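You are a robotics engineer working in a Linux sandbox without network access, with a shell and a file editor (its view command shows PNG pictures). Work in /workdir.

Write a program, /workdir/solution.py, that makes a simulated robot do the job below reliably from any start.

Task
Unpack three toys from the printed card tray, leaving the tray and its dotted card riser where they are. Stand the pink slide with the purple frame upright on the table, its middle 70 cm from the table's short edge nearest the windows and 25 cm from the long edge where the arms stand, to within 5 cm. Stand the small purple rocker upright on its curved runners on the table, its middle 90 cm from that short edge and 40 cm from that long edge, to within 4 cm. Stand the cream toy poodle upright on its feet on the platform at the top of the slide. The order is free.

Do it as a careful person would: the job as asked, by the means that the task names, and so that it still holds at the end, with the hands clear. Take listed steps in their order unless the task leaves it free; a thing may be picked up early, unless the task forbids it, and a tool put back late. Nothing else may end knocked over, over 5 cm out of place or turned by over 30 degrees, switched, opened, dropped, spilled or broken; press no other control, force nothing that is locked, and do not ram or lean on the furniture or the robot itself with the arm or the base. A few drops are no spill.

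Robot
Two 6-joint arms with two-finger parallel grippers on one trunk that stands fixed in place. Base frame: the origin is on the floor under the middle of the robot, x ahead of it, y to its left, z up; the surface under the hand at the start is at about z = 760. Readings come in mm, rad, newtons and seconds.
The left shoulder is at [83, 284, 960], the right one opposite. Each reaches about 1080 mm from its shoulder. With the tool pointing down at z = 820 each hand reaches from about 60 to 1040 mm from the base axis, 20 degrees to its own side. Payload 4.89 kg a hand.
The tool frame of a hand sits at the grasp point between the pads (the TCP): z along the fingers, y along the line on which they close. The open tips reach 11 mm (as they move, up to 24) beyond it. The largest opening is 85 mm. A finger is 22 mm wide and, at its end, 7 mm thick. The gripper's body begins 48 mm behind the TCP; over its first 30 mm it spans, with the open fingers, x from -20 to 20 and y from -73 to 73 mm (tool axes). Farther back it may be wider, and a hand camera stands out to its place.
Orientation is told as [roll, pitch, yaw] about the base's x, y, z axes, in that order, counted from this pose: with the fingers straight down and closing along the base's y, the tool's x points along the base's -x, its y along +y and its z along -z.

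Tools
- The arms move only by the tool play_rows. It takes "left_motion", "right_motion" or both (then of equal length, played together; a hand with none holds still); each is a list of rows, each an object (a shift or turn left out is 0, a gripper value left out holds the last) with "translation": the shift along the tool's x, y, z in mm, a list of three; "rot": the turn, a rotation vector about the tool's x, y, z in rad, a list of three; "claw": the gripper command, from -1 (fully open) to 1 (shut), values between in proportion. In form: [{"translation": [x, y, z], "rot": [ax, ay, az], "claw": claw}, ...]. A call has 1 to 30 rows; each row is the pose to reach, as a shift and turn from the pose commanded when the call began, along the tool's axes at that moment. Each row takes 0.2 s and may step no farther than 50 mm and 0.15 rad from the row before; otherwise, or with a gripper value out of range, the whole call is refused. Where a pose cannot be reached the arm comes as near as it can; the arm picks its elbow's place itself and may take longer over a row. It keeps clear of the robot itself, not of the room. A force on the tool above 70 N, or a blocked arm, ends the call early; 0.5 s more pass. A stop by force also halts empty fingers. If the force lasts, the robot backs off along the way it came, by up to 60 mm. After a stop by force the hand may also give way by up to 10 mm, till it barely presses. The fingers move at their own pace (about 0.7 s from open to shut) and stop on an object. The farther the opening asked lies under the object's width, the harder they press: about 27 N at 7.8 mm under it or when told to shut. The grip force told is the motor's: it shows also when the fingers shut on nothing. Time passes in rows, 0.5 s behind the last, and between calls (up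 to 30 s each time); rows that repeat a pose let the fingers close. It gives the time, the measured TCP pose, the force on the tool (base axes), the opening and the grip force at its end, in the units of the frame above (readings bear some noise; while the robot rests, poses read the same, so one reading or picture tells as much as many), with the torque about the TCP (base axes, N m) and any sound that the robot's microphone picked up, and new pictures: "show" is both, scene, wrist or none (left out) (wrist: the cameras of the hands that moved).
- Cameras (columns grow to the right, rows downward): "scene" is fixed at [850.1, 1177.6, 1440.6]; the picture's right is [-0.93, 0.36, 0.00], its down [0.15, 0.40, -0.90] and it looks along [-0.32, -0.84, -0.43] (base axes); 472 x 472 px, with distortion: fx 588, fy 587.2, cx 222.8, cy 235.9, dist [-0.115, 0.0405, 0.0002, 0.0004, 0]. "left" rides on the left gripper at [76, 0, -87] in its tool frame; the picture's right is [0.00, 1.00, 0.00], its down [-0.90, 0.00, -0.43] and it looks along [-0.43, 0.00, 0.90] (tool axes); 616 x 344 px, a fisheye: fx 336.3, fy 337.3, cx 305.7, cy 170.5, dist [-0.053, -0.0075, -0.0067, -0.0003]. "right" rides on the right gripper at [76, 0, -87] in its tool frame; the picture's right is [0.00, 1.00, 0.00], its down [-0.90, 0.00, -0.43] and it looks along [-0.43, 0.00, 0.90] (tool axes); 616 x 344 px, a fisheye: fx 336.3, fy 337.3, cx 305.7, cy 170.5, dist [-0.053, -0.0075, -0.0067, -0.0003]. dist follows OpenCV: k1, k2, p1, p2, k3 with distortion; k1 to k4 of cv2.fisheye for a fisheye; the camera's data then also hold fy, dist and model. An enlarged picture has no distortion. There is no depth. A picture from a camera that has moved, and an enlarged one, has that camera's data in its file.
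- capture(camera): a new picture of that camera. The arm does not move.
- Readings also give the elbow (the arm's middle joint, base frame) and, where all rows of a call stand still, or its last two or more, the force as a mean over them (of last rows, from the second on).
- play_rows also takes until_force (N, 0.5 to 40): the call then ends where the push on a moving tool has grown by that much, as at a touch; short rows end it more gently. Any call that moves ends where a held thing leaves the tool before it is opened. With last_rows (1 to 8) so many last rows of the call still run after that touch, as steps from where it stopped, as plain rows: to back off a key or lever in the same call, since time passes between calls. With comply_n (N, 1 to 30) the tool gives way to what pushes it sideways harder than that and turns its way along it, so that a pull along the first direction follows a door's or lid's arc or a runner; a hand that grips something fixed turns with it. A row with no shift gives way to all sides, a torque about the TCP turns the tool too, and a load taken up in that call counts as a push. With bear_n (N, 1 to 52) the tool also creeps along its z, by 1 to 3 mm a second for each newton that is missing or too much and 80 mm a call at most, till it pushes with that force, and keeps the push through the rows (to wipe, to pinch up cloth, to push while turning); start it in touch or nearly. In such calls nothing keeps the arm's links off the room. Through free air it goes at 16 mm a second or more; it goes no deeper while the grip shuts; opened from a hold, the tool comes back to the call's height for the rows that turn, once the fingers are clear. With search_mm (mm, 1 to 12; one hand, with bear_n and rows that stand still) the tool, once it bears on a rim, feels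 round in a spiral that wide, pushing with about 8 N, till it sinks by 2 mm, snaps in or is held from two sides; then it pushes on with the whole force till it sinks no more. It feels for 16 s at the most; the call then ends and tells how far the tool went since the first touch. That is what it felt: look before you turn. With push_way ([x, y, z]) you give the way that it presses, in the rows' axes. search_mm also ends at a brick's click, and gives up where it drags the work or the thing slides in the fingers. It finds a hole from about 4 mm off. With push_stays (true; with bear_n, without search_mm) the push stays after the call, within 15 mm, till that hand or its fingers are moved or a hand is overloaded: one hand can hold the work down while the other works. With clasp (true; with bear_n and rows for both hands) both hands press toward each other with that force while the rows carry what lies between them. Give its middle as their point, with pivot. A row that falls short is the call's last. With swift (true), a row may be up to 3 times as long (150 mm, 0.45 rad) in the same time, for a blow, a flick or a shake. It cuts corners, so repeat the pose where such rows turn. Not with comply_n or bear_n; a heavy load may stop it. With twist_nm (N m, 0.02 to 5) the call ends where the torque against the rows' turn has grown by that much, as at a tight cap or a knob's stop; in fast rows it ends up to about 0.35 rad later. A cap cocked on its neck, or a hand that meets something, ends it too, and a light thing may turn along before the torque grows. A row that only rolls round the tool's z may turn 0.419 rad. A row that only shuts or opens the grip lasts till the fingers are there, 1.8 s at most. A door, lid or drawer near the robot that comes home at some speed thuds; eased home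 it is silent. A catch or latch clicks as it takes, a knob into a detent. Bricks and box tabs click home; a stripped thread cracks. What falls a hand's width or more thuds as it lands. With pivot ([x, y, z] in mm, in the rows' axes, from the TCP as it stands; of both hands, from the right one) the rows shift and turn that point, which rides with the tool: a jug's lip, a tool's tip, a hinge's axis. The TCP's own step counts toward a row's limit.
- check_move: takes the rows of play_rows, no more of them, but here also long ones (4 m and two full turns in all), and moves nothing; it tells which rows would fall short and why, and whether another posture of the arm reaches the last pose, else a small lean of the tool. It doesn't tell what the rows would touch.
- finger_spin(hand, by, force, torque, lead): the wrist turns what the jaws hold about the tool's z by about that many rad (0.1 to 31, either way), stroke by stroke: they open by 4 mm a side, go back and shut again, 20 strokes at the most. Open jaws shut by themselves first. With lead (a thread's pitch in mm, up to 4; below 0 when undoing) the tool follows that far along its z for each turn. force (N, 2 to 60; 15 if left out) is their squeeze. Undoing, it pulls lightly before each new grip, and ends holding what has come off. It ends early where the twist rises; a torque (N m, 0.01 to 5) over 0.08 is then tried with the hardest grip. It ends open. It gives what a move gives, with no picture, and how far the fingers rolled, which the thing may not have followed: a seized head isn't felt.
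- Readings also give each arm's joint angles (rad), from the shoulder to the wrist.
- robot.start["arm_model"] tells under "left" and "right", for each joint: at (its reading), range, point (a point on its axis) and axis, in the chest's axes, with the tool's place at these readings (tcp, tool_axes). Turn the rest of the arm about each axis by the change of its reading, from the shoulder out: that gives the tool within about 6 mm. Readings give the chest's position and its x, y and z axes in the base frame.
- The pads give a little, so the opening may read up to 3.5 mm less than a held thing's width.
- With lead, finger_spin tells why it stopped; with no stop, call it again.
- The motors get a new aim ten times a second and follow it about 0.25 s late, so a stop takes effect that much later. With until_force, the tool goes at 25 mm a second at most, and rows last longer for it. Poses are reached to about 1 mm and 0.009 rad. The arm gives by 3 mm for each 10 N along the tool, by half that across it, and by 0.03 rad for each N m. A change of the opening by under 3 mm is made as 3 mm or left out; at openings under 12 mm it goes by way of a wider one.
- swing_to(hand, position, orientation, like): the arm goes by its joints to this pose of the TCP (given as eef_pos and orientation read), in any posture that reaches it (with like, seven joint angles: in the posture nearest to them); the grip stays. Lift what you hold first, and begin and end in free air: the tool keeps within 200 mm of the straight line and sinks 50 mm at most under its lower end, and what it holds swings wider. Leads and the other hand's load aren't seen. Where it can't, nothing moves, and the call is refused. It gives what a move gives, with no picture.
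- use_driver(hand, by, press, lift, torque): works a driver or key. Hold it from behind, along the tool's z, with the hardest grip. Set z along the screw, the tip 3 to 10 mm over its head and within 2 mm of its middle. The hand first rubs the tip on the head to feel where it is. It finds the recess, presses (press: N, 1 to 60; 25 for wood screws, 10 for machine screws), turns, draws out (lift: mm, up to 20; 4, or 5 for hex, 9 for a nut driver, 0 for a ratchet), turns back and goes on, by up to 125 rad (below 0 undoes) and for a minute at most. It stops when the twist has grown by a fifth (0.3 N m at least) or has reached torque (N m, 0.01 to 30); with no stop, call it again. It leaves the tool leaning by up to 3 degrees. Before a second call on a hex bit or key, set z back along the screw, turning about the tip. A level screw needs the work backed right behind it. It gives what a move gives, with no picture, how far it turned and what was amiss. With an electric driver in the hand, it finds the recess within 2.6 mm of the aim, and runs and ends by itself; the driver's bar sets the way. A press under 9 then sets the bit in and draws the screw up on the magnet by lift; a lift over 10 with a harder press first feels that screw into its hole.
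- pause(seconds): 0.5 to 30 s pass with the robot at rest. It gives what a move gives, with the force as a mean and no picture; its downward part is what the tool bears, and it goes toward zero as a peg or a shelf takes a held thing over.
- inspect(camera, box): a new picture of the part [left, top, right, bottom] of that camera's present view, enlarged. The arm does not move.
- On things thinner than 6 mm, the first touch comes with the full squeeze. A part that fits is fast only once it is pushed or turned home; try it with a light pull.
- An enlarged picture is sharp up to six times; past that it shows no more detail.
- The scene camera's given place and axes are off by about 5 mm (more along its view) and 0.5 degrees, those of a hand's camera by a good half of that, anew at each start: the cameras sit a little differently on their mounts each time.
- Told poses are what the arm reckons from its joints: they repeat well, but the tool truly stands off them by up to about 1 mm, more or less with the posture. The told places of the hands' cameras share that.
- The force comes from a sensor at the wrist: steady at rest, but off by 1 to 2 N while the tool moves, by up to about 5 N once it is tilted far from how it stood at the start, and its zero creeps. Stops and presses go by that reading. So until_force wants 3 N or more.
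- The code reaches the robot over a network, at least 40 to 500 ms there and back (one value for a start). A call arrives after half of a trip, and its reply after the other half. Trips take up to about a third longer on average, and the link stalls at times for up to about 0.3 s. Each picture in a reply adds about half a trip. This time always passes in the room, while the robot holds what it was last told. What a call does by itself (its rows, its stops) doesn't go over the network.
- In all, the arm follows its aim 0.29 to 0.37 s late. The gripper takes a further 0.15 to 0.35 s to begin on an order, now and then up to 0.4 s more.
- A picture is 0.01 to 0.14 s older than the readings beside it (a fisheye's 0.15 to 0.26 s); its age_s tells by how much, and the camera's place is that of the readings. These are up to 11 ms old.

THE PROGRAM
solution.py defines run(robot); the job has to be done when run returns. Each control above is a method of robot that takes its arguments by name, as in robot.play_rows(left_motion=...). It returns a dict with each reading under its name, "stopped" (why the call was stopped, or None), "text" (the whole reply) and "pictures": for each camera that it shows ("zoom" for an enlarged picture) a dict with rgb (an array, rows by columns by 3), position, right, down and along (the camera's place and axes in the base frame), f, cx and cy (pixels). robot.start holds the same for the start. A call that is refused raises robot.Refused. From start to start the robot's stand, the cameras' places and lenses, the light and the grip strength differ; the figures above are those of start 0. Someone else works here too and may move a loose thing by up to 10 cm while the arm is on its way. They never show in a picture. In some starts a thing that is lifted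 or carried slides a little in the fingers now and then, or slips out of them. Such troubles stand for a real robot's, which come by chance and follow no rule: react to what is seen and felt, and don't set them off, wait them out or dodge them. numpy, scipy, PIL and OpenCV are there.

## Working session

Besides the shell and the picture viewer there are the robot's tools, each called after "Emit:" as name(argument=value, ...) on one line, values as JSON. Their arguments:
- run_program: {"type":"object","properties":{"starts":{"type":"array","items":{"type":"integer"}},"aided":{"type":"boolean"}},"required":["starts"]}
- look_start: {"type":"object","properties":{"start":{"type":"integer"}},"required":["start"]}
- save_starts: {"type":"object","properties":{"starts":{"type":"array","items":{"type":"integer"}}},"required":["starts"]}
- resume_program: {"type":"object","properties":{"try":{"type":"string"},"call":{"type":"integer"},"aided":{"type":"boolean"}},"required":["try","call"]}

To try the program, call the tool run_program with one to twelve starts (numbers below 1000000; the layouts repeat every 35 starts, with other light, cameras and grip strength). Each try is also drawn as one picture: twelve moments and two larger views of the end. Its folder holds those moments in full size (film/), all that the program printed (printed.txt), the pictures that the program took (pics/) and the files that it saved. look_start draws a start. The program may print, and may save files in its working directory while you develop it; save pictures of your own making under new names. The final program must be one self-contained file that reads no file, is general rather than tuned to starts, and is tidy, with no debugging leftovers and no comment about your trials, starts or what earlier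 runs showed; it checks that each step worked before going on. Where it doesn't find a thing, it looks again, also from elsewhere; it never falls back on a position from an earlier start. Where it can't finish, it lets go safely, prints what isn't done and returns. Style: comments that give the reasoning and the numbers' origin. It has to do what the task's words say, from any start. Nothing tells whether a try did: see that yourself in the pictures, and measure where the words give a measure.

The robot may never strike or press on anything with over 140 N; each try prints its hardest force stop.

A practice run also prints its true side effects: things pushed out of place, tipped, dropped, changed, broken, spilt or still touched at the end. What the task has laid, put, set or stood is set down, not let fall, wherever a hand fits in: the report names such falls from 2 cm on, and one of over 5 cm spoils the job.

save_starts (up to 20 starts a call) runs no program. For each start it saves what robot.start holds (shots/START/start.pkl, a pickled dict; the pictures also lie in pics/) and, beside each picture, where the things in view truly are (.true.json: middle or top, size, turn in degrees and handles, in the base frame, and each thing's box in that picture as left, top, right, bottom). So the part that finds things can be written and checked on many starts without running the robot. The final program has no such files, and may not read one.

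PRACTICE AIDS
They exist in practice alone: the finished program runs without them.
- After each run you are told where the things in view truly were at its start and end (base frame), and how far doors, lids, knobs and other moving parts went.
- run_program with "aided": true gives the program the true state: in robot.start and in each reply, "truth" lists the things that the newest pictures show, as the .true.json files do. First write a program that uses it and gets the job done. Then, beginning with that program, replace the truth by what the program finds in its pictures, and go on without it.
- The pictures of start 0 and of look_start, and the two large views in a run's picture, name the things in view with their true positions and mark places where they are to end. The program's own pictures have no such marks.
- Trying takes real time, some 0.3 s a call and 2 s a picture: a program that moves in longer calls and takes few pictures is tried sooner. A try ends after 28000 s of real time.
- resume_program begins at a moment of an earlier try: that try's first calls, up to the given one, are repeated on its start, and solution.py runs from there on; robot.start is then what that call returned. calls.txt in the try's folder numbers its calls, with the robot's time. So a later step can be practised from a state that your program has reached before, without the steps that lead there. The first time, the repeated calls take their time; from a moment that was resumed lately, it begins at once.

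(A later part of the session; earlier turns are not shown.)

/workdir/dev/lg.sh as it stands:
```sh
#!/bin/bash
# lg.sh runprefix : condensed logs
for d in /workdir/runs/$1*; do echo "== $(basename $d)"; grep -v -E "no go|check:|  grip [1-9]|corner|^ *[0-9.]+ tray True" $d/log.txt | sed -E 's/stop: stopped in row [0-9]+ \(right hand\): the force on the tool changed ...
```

```bash
cd /workdir; cat build.sh; wc -l src/*.py
```

```text
#!/bin/bash
# build.sh [dev [extra files]]
cd /workdir; cat $(ls src/p*.py | LC_ALL=C sort) > solution.py
if [ "$1" = dev ]; then shift; cat dev/hooks.py "$@" >> solution.py; fi
python3 -c "import solution" && wc -l solution.py
  116 src/p1.py
  124 src/p2.py
  153 src/p25.py
  220 src/p3.py
   65 src/p4.py
  215 src/p5.py
  257 src/p6.py
  143 src/p7.py
  321 src/p8.py
 1614 total
```

```bash
cd /workdir; dev/lg.sh 026_start321 170 | head -150
```

```text
== 026_start321
 48.1 identify @0 slide 4 c0.18 [388 99 794] y73 t90
 48.1 identify @1 rocker 4 c0.15 [260 71 810] y73 t90
 48.1 identify @2 poodle 4 c0.07 [277 137 811] y100 t0
 85.1 identify @3 slide 3 c0.17 [387 99 794] y73 t89
 93.0 confirm @4 slide c0.20 [391 98 794] y75 t89
 98.2 grip 0 -> 64.9 19.2 z 819.1
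 98.2 PICK slide site 0 w65.0 y [10. 0. 0.] z [ 0. 9. -5.] x [-0. 5. 9.] c0.0 True
 100.5 in_hand @5 CHANGED w 65.6 [414 91 832] y73 t128
 100.5 replan NONE
 102.2 #61 touch F [0.7, -1.0, -0.3] at [418.4, 156.7, 872.9]
 102.2 SET slide True [414 91 831] y73 t128
 127.8 identify @6 slide 3 c0.38 [421 99 806] y72 t96
 159.9 identify @7 rocker 3 c0.10 [260 71 810] y73 t89
 190.8 identify @8 poodle 3 c0.11 [278 137 811] y100 t0
 201.4 confirm @9 slide c0.21 [421 100 806] y74 t96
 206.4 grip 0 -> 65.6 19.8 z 832.0
 206.4 PICK slide site 0 w65.0 y [10. 0. 0.] z [ 0. 9. -5.] x [-0. 5. 9.] c0.0 True
 208.0 in_hand @10 same w 65.6 [422 99 846] y73 t96
 211.1 in_hand @11 same w 65.6 [542 60 854] y72 t95
 214.0 in_hand @12 same w 65.6 [603 -8 859] y72 t84
 216.5 in_hand @13 same w 65.6 [568 -86 864] y71 t57
 218.9 in_hand @14 same w 65.6 [ 538 -163 872] y67 t31
 221.5 #131 stop: stopped in row 7 (right hand): the held thing left the tool; F [-0.2, 0.4, -0.3] at [563.9, -198.7, 857.2]
 222.4 grip 0 -> 0.0 15.9 z 857.1
 241.7 identify @15 slide 3 c0.22 [ 455 -194 792] y50 t89
 250.8 confirm @16 slide c1.03 NONE
 250.8 PICK slide site 0 w65.0 y [10. 0. 0.] z [ 0. 9. -5.] x [-0. 5. 9.] c0.0 False
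 272.8 identify @17 slide 3 c1.48 [ 406 -260 792] y45 t89
 280.9 confirm @18 slide c0.36 [ 405 -261 792] y45 t89
 286.1 grip 0 -> 65.1 19.8 z 817.7
 286.1 PICK slide site 0 w65.0 y [10. 0. 0.] z [ 0. 9. -5.] x [-0. 5. 9.] c0.0 True
 288.7 in_hand @19 CHANGED w 65.6 [ 424 -278 829] y45 t125
 288.7 replan NONE
 290.5 #173 touch F [1.1, -1.3, -0.3] at [460.4, -223.8, 871.3]
 290.5 SET slide True [ 424 -278 829] y45 t125
 310.6 identify @20 slide 3 c0.63 [ 446 -295 791] y33 t90
 320.2 confirm @21 slide c0.29 [ 446 -296 791] y34 t90
 325.6 grip 0 -> 64.9 19.8 z 816.9
 325.6 PICK slide site 0 w65.0 y [10. 0. 0.] z [ 0. 9. -5.] x [-0. 5. 9.] c0.0 True
 327.1 in_hand @22 CHANGED w 65.6 [ 452 -306 833] y33 t108
 327.1 replan NONE
 336.2 #199 touch F [1.1, -0.3, 0.8] at [505.8, -270.5, 823.4]
 336.2 SET slide True [ 452 -306 785] y33 t109
 356.6 identify @23 slide 3 c0.22 [ 448 -297 792] y34 t90
 366.3 confirm @24 slide c0.28 [ 450 -299 792] y36 t90
 371.5 grip 0 -> 64.9 19.6 z 818.1
 371.5 PICK slide site 0 w65.0 y [10. 0. 0.] z [ 0. 9. -5.] x [-0. 5. 9.] c0.0 True
 373.0 in_hand @25 same w 64.9 [ 449 -297 846] y34 t89
 375.4 in_hand @26 same w 64.9 [ 456 -290 861] y42 t70
 377.8 in_hand @27 same w 64.9 [ 469 -279 866] y50 t49
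 380.3 in_hand @28 same w 64.9 [ 483 -269 870] y53 t26
 382.8 in_hand @29 same w 64.9 [ 492 -253 869] y49 t6
 384.5 in_hand @30 same w 64.9 [ 495 -247 868] y45 t0
 392.1 #235 touch F [-0.5, -0.1, 0.0] at [557.9, -220.1, 818.2]
 392.1 SET slide True [ 494 -247 830] y45 t0
 414.7 identify @31 slide 3 c0.27 [ 493 -244 829] y44 t0
 440.6 identify @32 rocker 3 c0.10 [260 71 810] y73 t90
 447.1 confirm @33 rocker c0.10 [260 71 810] y73 t90
 451.7 grip 0 -> 25.3 19.1 z 822.0
 451.7 PICK rocker site 0 w25.3 y [ 0. 0. 10.] z [ 0. 10. 0.] x [-10. 0. 0.] c0.0 True
 452.9 in_hand @34 same w 25.3 [261 71 833] y73 t89
 456.4 in_hand @35 same w 25.3 [403 88 811] y73 t90
 459.5 #275 stop: stopped in row 11 (right hand): the held thing left the tool F [0.6, -0.2, -0.5] at [554.4, 29.5, 819.3]
 460.4 grip 0 -> 0.0 14.5 z 819.3
 489.6 identify @36 rocker 3 c0.15 [509 66 778] y85 t89
 523.2 identify @37 poodle 3 c0.17 [278 137 811] y99 t0
 532.1 confirm @38 rocker c0.10 [509 66 778] y85 t89
 537.2 grip 0 -> 66.0 19.4 z 786.9
 537.2 PICK rocker site 3 w63.9 y [-9. 0. 3.] z [-2. 9. -5.] x [-3. -5. -8.] c3.4 True
 538.6 #320 stop: stopped in row 3 (right hand): the held thing left the tool; F [1.4, -1.4, 0.2] at [506.9, 73.3, 820.3]
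 539.5 grip 0 -> 0.0 13.3 z 820.5
 574.3 identify @39 rocker 3 c0.16 [518 69 778] y78 t89
 580.3 confirm @40 rocker c0.10 [518 68 778] y78 t89
 585.0 grip 0 -> 25.5 20.0 z 789.9
 585.0 PICK rocker site 0 w25.3 y [ 0. 0. 10.] z [ 0. 10. 0.] x [-10. 0. 0.] c0.0 True
 586.1 in_hand @41 same w 25.5 [518 69 796] y78 t89
 588.6 in_hand @42 same w 25.5 [602 5 797] y80 t90
 592.6 #348 touch F [0.4, -0.3, 0.7] at [611.0, 3.3, 789.9]
 592.6 SET rocker True [602 5 778] y80 t90
 626.4 identify @43 rocker 3 c0.10 [603 5 778] y81 t90
 637.2 confirm @44 rocker c0.08 [599 5 778] y84 t90
 642.4 grip 0 -> 42.5 20.0 z 791.9
 642.4 PICK rocker site 1 w42.4 y [10. 0. 0.] z [ 0. 8. -6.] x [-0. 6. 8.] c0.7 True
 643.5 in_hand @45 same w 42.5 [602 4 797] y81 t90
 645.9 in_hand @46 same w 42.5 [614 -11 802] y71 t68
 648.3 in_hand @47 same w 42.5 [623 -26 804] y54 t45
 650.8 in_hand @48 same w 42.5 [633 -37 803] y32 t21
 653.0 in_hand @49 same w 42.5 [642 -46 799] y15 t0
 657.0 #384 touch F [0.0, -0.5, 0.2] at [645.8, -59.4, 804.8]
 657.0 SET rocker True [642 -46 781] y15 t0
 681.7 identify @50 rocker 3 c0.08 [641 -44 782] y16 t0
 707.0 identify @51 poodle 3 c0.16 [278 137 811] y100 t0
 716.3 confirm @52 poodle c0.20 [278 137 811] y100 t0
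 721.7 grip 0 -> 46.0 20.1 z 825.4
 721.7 PICK poodle site 0 w46.0 y [10. 0. 0.] z [ 0. -0. -10.] x [ 0. 10. -0.] c0.4 True
 734.3 confirm @53 slide c0.31 [ 494 -247 829] y46 t0
 743.6 #429 touch F [0.3, 0.3, 0.6] at [537.7, -202.4, 879.5]
 743.6 SET poodle True [ 538 -202 865] y44 t0
 766.6 identify @54 poodle 3 c0.24 [ 539 -201 866] y46 t0
 793.9 identify @55 slide 3 c0.31 [ 493 -245 829] y44 t0
 819.0 identify @56 rocker 3 c0.09 [641 -44 782] y16 t0
 849.6 identify @57 poodle 3 c0.23 [ 539 -201 866] y47 t0
 849.6 end cpu 62
```

```bash
cd /workdir && cat src/p8.py
```

```text
# ---------------------------------------------------------------- the job

TOYS = (SLIDE, ROCKER, POODLE)     # the slide frees the way to the others, and carries the poodle
# Wide views as (eye, where it looks): the table's corner twice, the goals twice, the tray.
SURVEY = [((400, -480, 1280), (400, -480)), ((620, -620, 1230), (520, -680)), ((520, -150, 1250), (720, -150)),
          ((420, 50, 1250), (560, 200)), ((380, 130, 1280), (380, 130))]
ELSEWHERE = [np.array(shift) for shift in ((0, 0, 0), (-50, 60, -40), (40, -80, -60))]
# Turns of the hand for close views; the camera's tilt makes them views from different sides.
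ROUNDS = [(-90, 0, 90, -45, 45, -135), (-135, -45, 45, 135, 0, -90), (-110, -20, 70, 20, -160, 160)]


def apart(toy, a, b):
    """How far a toy's middle has gone between two poses."""
    return np.linalg.norm(placed(a, toy.middle) - placed(b, toy.middle))


class Job:
    def __init__(self, robot):
        self.robot, self.arm, self.scene = robot, Arm(robot, 'right'), Scene()
        self.misses = Counter()                                    # failed holds, by toy and kind
        self.fallen = set()                                        # to be set down anew, wherever they landed
        self.last_seen, self.unconfirmed, self.holding = {}, {}, None

    # ---- looking

    def go(self, goal, opening=85):
        """Take the empty hand to a pose, well above all that is known."""
        way = route(self.scene.relief(), self.arm.pose, goal, max(opening, self.arm.width), 50)
        if not (way and self.arm.may_go(way)):
            return False
        return self.arm.follow(way[:1]) and self.arm.follow(way[1:], opening=opening)

    def wide_views(self, stations, shift):
        views = []
        for eye, target in stations:
            along = unit(np.array([*target, TABLE_Z]) - eye)
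            right = unit(cross(X, along))
            camera = eye + shift, np.stack([right, cross(along, right), along], axis=1)
            if self.go(compose(camera, inverse(self.arm.mount))):
                views.append(self.arm.view())
        return views

    def close_views(self, place, radius, yaws, count=3, distance=330):
        """Enlarged views with the fingers down, or leant toward the arm's foot where that is too far."""
        views, (eye, axes) = [], self.arm.mount
        leans = [turn(unit(cross(UP, FOOT - place)) * np.radians(a)) for a in (0, 15, 30)]
        for yaw in yaws:
            tools = [(place - R @ (eye + distance * axes[:, 2]), R) for R in leans @ upright_tool(place, yaw)[1]]
            tools = [tool for tool in tools if joints_for(tool) is not None]
            if len(views) < count and tools and self.go(tools[0]):
                views.append(self.arm.view(place, radius))
        return views

    def park_left_arm(self):
        """One hand does the job; the other waits high up and out to its side."""
        left, park = Arm(self.robot, 'left'), upright_tool((250, 800, 1150), 70)
        if not left.follow([shifted(left.pose, max(park[0][2] - left.pose[0][2], 0) * UP), park]):
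            print('The left arm did not get fully out of the way.')
        self.arm.reading = left.reading

    def survey(self):
        scene, arm, views = self.scene, self.arm, []
        for shift in ELSEWHERE:
            views = self.wide_views(SURVEY, shift)
            if len(views) < 4:
                continue
            scene.find_white(views[:3])
            if scene.find_corner(views[:2]) and scene.find_tray(views[-2:], views[-1].eye):
                break
        else:
            raise Stuck("the table's corner or the tray was not found")
        toys_end = placed(scene.poses[TRAY], np.array([-100, 15, 30]))
        close = self.close_views(toys_end, 190, (-100, -35, 30, 95, -135, 0, 60), 4, 370)
        arm.mount = correct_mount(close, arm.mount)
        views = [View(v.picture, v.tool, v.width, arm.mount) for v in views + close]
        views, close = views[:-len(close)], views[-len(close):]
        scene.find_corner(views[:2])
        scene.find_tray(views[-2:], scene.middle(TRAY))
        for toy in TOYS:
            self.last_seen[toy] = toys_end
            for place in scene.blobs(toy, views[-2:] + close[:2], toys_end)[:6]:
                pose = scene.identify(toy, close, place)
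                if pose is not None:
                    scene.poses[toy], self.last_seen[toy] = pose, placed(pose, toy.middle)
                    break
            else:
                self.locate(toy)
        scene.map_clutter(views)

    def examine(self, toy, place, yaws):
        views = self.close_views(place, toy.spread + 45, yaws)
        pose = self.scene.identify(toy, views, place)
        if pose is not None:
            self.scene.poses[toy], self.last_seen[toy] = pose, placed(pose, toy.middle)
        return pose is not None

    def locate(self, toy):
        """Look where the toy should be; failing that, look round from above and try what has its colour."""
        scene, near, tried = self.scene, self.last_seen[toy], []
        if self.examine(toy, near, ROUNDS[0]):
            return True
        x, y = np.clip(near[:2], (330, -600), (560, 250))          # where the camera can look straight down
        for shift, yaws in zip(ELSEWHERE, ROUNDS[1:] + ROUNDS[:1]):
            stations = [((x, y - 80, 1230), near[:2]), ((x - 30, y + 40, 1250), near[:2])]
            views = self.wide_views(stations + (SURVEY if shift.any() else []), shift)
            places = scene.blobs(toy, views, near)
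            for place in sorted(places, key=lambda p: sum(np.linalg.norm(p - other) < 45 for other in tried))[:4]:
                if self.examine(toy, place, yaws):
                    return True
                tried.append(place)                                # in the next round, new places come first
        scene.poses.pop(toy, None)
        return False

    def look_round(self, moved_toy):
        """A toy is not where it was left: whatever else is near may have been moved with it."""
        scene = self.scene
        if scene.in_tray(scene.middle(moved_toy), 100):
            x, y, _ = scene.middle(TRAY)
            stations = [((x + 40, y - 200, 1250), (x + 40, y - 50)), ((x, y - 120, 1280), (x, y - 120))]
            for shift in ELSEWHERE:
                if scene.find_tray(self.wide_views(stations, shift), scene.middle(TRAY)):
                    break
        for toy in TOYS:
            if toy is not moved_toy and np.linalg.norm(self.last_seen[toy] - scene.middle(moved_toy)) < 300:
                self.locate(toy)

    # ---- judging

    def in_place(self, toy):
        """Whether the toy, as last seen, stands as the task asks, with 12 mm of the tolerance left
        for what the cameras get wrong."""
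        scene = self.scene
        if toy not in scene.poses or toy in self.fallen or toy is POODLE and not self.in_place(SLIDE):
            return False
        origin, R = scene.poses[toy]
        if toy is POODLE:
            off = placed(inverse(scene.poses[SLIDE]), origin) - PLATFORM
            return angle(R[:, 2], UP) < 15 and np.all(np.abs(off) < (20, 18, 8))
        return (angle(R[:, 2], UP) < 20 and abs(origin[2] - TABLE_Z) < 8
                and np.linalg.norm((scene.middle(toy) - scene.goal(toy))[:2]) < GOALS[toy][2] - 12)

    def goals(self, toy):
        """The poses in which the toy may end.  The slide's chute does not point at the near edge,
        lest a poodle that slips go down it and off the table.  The poodle faces along the slide,
        so that the fingers that hold its nose and tail have room between the plates."""
        if toy is not POODLE:
            yaws = range(45, 316, 15) if toy is SLIDE else range(0, 360, 15)
            return [toy.resting(-UP, yaw, self.scene.goal(toy)) for yaw in yaws]
        return [compose(self.scene.poses[SLIDE], (PLATFORM, yawed(yaw))) for yaw in (0, 180) if self.in_place(SLIDE)]

    def may_move(self, toy):
        """The hand keeps off the table while it might run into a larger toy that it has lost sight
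        of.  The poodle waits for the slide, unless it is on the slide or on the slide's goal."""
        scene, poodle = self.scene, self.last_seen[POODLE]
        if any(other not in scene.poses for other in TOYS[:TOYS.index(toy)]):
            return False
        if toy is ROCKER or self.in_place(SLIDE):
            return True
        hinders = not scene.in_tray(poodle) and (
            np.linalg.norm(poodle - scene.goal(SLIDE)) < 130
            or poodle[2] > TABLE_Z + 45 and np.linalg.norm(poodle - self.last_seen[SLIDE]) < 230)
        return hinders == (toy is POODLE)

    # ---- handling

    def move(self, toy):
        """One pick and one set-down, to the goal or a stage nearer to it; False if there is no way."""
        scene, arm = self.scene, self.arm
        planner, relief = Planner(scene, toy, self.goals(toy)), scene.relief()
        for grasp, place in planner.moves(arm.mount, self.misses):
            tool, opening = compose(scene.poses[toy], grasp.tool), grasp.site.opening
            way_in, way_on = route(relief, arm.pose, backed(tool), opening, 40), planner.way(tool, grasp, place)
            if way_in and way_on and arm.may_go([*way_in, tool]) and arm.may_go([tool, *way_on]):
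                if arm.follow(way_in, 30, opening) and self.pick(toy, grasp):
                    self.carry(planner, grasp, place, way_on)
                arm.rise()
                return True
        return False

    def pick(self, toy, grasp):
        scene, arm, site = self.scene, self.arm, grasp.site
        pose, start = scene.poses[toy], arm.pose
        # Someone may have moved it meanwhile.  Where a second look from above has shown that
        # nobody did, it was the close view that was poor.
        if toy not in self.unconfirmed or apart(toy, self.unconfirmed.pop(toy), pose) > 4:
            seen = scene.confirm(toy, arm.view(scene.middle(toy), toy.radius + 30))
            if seen is None or apart(toy, seen, pose) > 7 or angle(seen[1] @ site.closing, pose[1] @ site.closing) > 10:
                self.unconfirmed[toy] = pose
                return False
        if arm.follow([compose(pose, grasp.tool)], 5, until_force=6):
            arm.grip(0)
            if abs(arm.width - site.width) < 4.5:                  # the pads give by up to 3.5 mm
                self.holding = site
                return True
            arm.grip(site.opening)
        self.misses[toy, kind(site)] += 1
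        arm.follow([start], 15)
        return False

    def carry(self, planner, grasp, place, way):
        """Lift, go in short legs, and see after each how the toy sits in the fingers."""
        scene, arm, toy, site, width = self.scene, self.arm, planner.toy, grasp.site, self.arm.width
        self.fallen.add(toy)                                       # till it is felt to stand
        for legs in range(40):
            length = 6 if legs else 1
            went, way, held = arm.follow(way[:length], 20), way[length:], inverse(grasp.tool)
            scene.poses[toy] = compose(arm.pose, held)
            if not went:
                arm.grip(0)                                        # fingers that have lost it take a while to shut
            if arm.width < site.width / 4:
                self.misses[toy, kind(site)] += 0.5
                self.last_seen[toy] = np.r_[scene.middle(toy)[:2], scene.support(scene.middle(toy)) + 20]
                self.holding = None
                del scene.poses[toy]
                return
            # In the hand's shade the poodle has no telling colour; but it cannot tilt unless the opening shrinks.
            seen = held if toy is POODLE else scene.in_hand(
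                toy, arm.view() if toy is SLIDE else arm.view(scene.middle(toy), toy.radius + 35), held, site)
            astray = not went or abs(arm.width - width) > 3.5
            if astray or legs > 15:                                # settle for the nearest bare table
                planner.goals, width = [], arm.width
            if astray or seen is not held:
                grasp = grasp._replace(tool=inverse(seen))
                place, way = self.replan(planner, grasp)
            if not way and place is not None and scene.support(placed(place, toy.middle)) > TABLE_Z + 50:
                hover = arm.pose
                if self.platform_stands(place) and (self.lower(toy, grasp, 8) or arm.width < site.width / 4):
                    break
                # The slide may now be anywhere within 10 cm: keep over all that and stand the poodle aside.
                arm.follow([hover], 15)
                anywhere = [*scene.middle(SLIDE)[:2], TABLE_Z + 138 - 200, 200]
                planner.goals, planner.relief = [], scene.relief(toy, anywhere)
                place, way = self.replan(planner, grasp)
            if not way:
                self.lower(toy, grasp, 30)
                break
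        scene.poses[toy] = compose(arm.pose, inverse(grasp.tool))
        self.last_seen[toy] = scene.middle(toy)
        self.let_go()

    def replan(self, planner, grasp):
        """A new place and the way there.  If no rest suits the hold, the toy is put down as it hangs."""
        arm, toy = self.arm, planner.toy
        now = compose(arm.pose, inverse(grasp.tool))
        as_it_hangs = [shifted(now, (spot - placed(now, toy.middle)) * [1, 1, 0] - UP * (now[0][2] - TABLE_Z))
                       for spot in planner.free_spots()]
        fitting = (place for stage in planner.stages(now) for _, place in planner.placings(arm.pose, grasp, stage)[:4])
        for place in itertools.chain(fitting, as_it_hangs):
            way = planner.way(arm.pose, grasp, place)
            if way and arm.may_go(way):
                return place, way
        return None, []

    def platform_stands(self, place):
        seen = self.scene.confirm(SLIDE, self.arm.view())
        return seen is not None and np.linalg.norm(placed(seen, PLATFORM) - place[0]) < 7

    def lower(self, toy, grasp, beyond):
        """Down till the toy bears on something, at most so far beyond where it should.  True if it
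        does, still held, and no more than 16 mm early: a toy can slide that far in the fingers."""
        arm, start = self.arm, self.arm.pose
        drop = self.scene.relief(toy).room_for_balls(toy.at(compose(start, inverse(grasp.tool))))
        stands = (self.feel_down(drop + beyond) and start[0][2] - arm.pose[0][2] > drop - 16
                  and arm.width > grasp.site.width / 4 and 'left the tool' not in arm.reading['text'])
        if stands:
            self.fallen.discard(toy)
        return stands

    def feel_down(self, depth):
        """Rows of 1.5 mm keep the push at the touch near 10 N, in spite of the arm's lag."""
        return not self.arm.follow([shifted(self.arm.pose, -depth * UP)], 1.5, until_force=4)

    def let_go(self):
        self.arm.grip(min(max(self.holding.opening, self.arm.width + 14), 85))
        self.holding = None
        self.arm.follow([backed(self.arm.pose)], 12)

    def bring(self, toy):
        """Look and move in turn till the toy is seen in place; True if nothing had to be done."""
        for attempt in range(7):
            before = self.last_seen[toy]
            if not self.locate(toy):
                return False
            if np.linalg.norm(self.last_seen[toy] - before) > 15:
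                self.look_round(toy)
            if self.in_place(toy):
                return attempt == 0
            if not self.may_move(toy):
                return False
            if not self.move(toy):
                self.fallen.discard(toy)                           # nothing more can be done about that
                return False
        return False

    def work(self):
        self.park_left_arm()
        self.survey()
        # The last round only looks: it finds all three in place after the last touch.
        for _ in range(4):
            if all([self.bring(toy) for toy in TOYS]):
                return

    def leave(self):
        """Set down what the hand still holds, and go up out of the way."""
        if self.holding:
            self.feel_down(self.arm.pose[0][2] - TABLE_Z)
            self.let_go()
        self.arm.rise()


def run(robot):
    job = Job(robot)
    for step in (job.work, job.leave):
        try:
            step()
        except Exception as trouble:                               # whatever ends the work, the hand must let go
            print('Stopped:', repr(trouble))
    undone = [toy.name for toy in TOYS if not job.in_place(toy)]
    print('Not in place: ' + ', '.join(undone) if undone else 'All three toys stand where they should.')
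```

```bash
cd /workdir && ./build.sh && awk 'length>120' solution.py | wc -l && grep -nE "open\(|pickle|truth|print\(|log\(|start [0-9]|run [0-9]|trial|TODO|debug" solution.py; python3 -m pyflakes solution.py 2>&1 | head; cp solution.py /tmp/solution_clean_027.py; sed -n 1,125p solution.py
```

```text
1614 solution.py
1
399:    """log(red/green) and log(blue/green) relative to the white table: free of shading and cast.
402:    c = (np.log(rgb + 4) - (1 - clipped) * np.log(white)) * (1 + clipped)
433:    shade = cv2.GaussianBlur(np.log(rgb.sum(axis=2) + 30), (0, 0), 0.3 * scale)
671:            shade = np.log(rgb.sum(axis=2) + 20)
674:        score, at = np.exp(np.log(np.array(steps) + 0.003).mean(axis=0)), offsets[:-3] + 3
1001:                spots = cv2.morphologyEx(np.log(rgb.sum(axis=2) + 30), cv2.MORPH_TOPHAT, disc(7)) > 0.25
1013:                found.append((abs(np.log(len(blob) * 9 / area)) + np.linalg.norm(middle[:2] - near[:2]) / 150
1353:            print('The left arm did not get fully out of the way.')
1612:            print('Stopped:', repr(trouble))
1614:    print('Not in place: ' + ', '.join(undone) if undone else 'All three toys stand where they should.')
python3.13: No module named pyflakes
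"""Unpack the slide, the rocker and the poodle from the card tray and stand them in their places.

The right arm does the whole job with its hand camera.  It finds the table's corner, the tray and
the riser, then takes each toy in turn through the same loop:

  look   fit a model of the toy to its colours in three close views, whatever way up it lies;
  plan   choose a hold that leaves the hand room both where the toy is and where it is to stand,
         by way of a rest on the open table if no single hold serves both;
  move   look again just before gripping, watch the toy in the fingers, lower it till it is felt
         to stand, and let go.

A toy counts as done only when it is seen in place with the hand clear, so one that someone has
moved, or that has slipped, simply goes through the loop again.
"""
import functools
import itertools
from collections import Counter, namedtuple

import cv2
import numpy as np
from scipy.optimize import least_squares
from scipy.spatial.distance import cdist
from scipy.spatial.transform import Rotation

# Units are mm, rad and N.  A pose is a pair (origin, 3x3 matrix whose columns are the axes).
TABLE_Z = 760.0                    # from the robot's description
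X, Y, UP = np.eye(3)
NO_BALLS = np.zeros((0, 4))


# ---------------------------------------------------------------- geometry

def unit(v):
    v = np.asarray(v, float)
    return v / np.maximum(np.linalg.norm(v, axis=-1, keepdims=True), 1e-9)


def cross(a, b):
    """For two single vectors; np.cross takes twenty times as long."""
    return np.array([a[1] * b[2] - a[2] * b[1], a[2] * b[0] - a[0] * b[2], a[0] * b[1] - a[1] * b[0]], float)


def turn(rotvec):
    return Rotation.from_rotvec(rotvec).as_matrix()


def rotvec(R):
    return Rotation.from_matrix(R).as_rotvec()


def angle(a, b):
    """Degrees between two directions."""
    return np.degrees(np.arccos(np.clip(unit(a) @ unit(b), -1, 1)))


def yawed(degrees):
    return turn(UP * np.radians(degrees))


def align(a, b):
    """The least rotation that takes direction a to direction b."""
    axis = cross(a, b)
    if np.linalg.norm(axis) < 1e-6:
        axis = cross(a, [0.8, 0.6, 0.01])
    return turn(unit(axis) * np.radians(angle(a, b)))


def compose(a, b):
    return a[0] + a[1] @ b[0], a[1] @ b[1]


def inverse(a):
    return -a[1].T @ a[0], a[1].T


def placed(pose, points):
    return points @ pose[1].T + pose[0]


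def shifted(pose, by):
    return pose[0] + by, pose[1]


def tool_pose(reading, hand):
    """Orientation is told from the pose with the fingers down and the tool's x along -x."""
    R = Rotation.from_euler('xyz', reading[hand + '_orientation']).as_matrix() @ np.diag([-1., 1, -1])
    return np.array(reading[hand + '_eef_pos'], float), R


# ---------------------------------------------------------------- cameras

class View:
    """A picture of the hand camera with the tool pose and the opening at which it was taken."""

    def __init__(self, picture, tool, width, mount):
        self.picture, self.tool, self.width = picture, tool, width
        self.eye, self.axes = compose(tool, mount)

    def project(self, points):
        """Pixels of points in the base frame; what the lens cannot see lands far outside."""
        p, c = (points - self.eye) @ self.axes, self.picture
        r = np.maximum(np.hypot(p[:, 0], p[:, 1]), 1e-9)
        off_axis = np.arctan2(r, p[:, 2])
        if c.get('model') == 'fisheye':
            d = off_axis * np.polyval([*c['dist'][::-1], 1], off_axis ** 2)
        else:
            d = np.tan(np.minimum(off_axis, 1.55))
        d = np.where(off_axis > (1.15 if c.get('model') == 'fisheye' else 1.5), 1e2, d)
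        return p[:, :2] * (d / r)[:, None] * [c['f'], c.get('fy', c['f'])] + [c['cx'], c['cy']]

    def colours(self, points):
        """The colours that the picture shows at a grid of points, and where it shows any."""
        px = self.project(points.reshape(-1, 3)).astype(np.float32).reshape(*points.shape[:2], 2)
        rgb = self.picture['rgb']
        inside = np.all((px > 1) & (px < np.array(rgb.shape[1::-1]) - 2), axis=2)
        return cv2.remap(rgb, px, None, cv2.INTER_LINEAR).astype(np.float32), inside


# ---------------------------------------------------------------- shapes
# Every thing is a union of balls (x, y, z, radius), which serves both to compare it with a
# picture and to keep the gripper off it.  The sizes were measured in rectified close-ups.
# A toy's origin is under its middle when it stands upright, with z up.

def rod(points, radius, step):
    """Balls along a polyline."""
```

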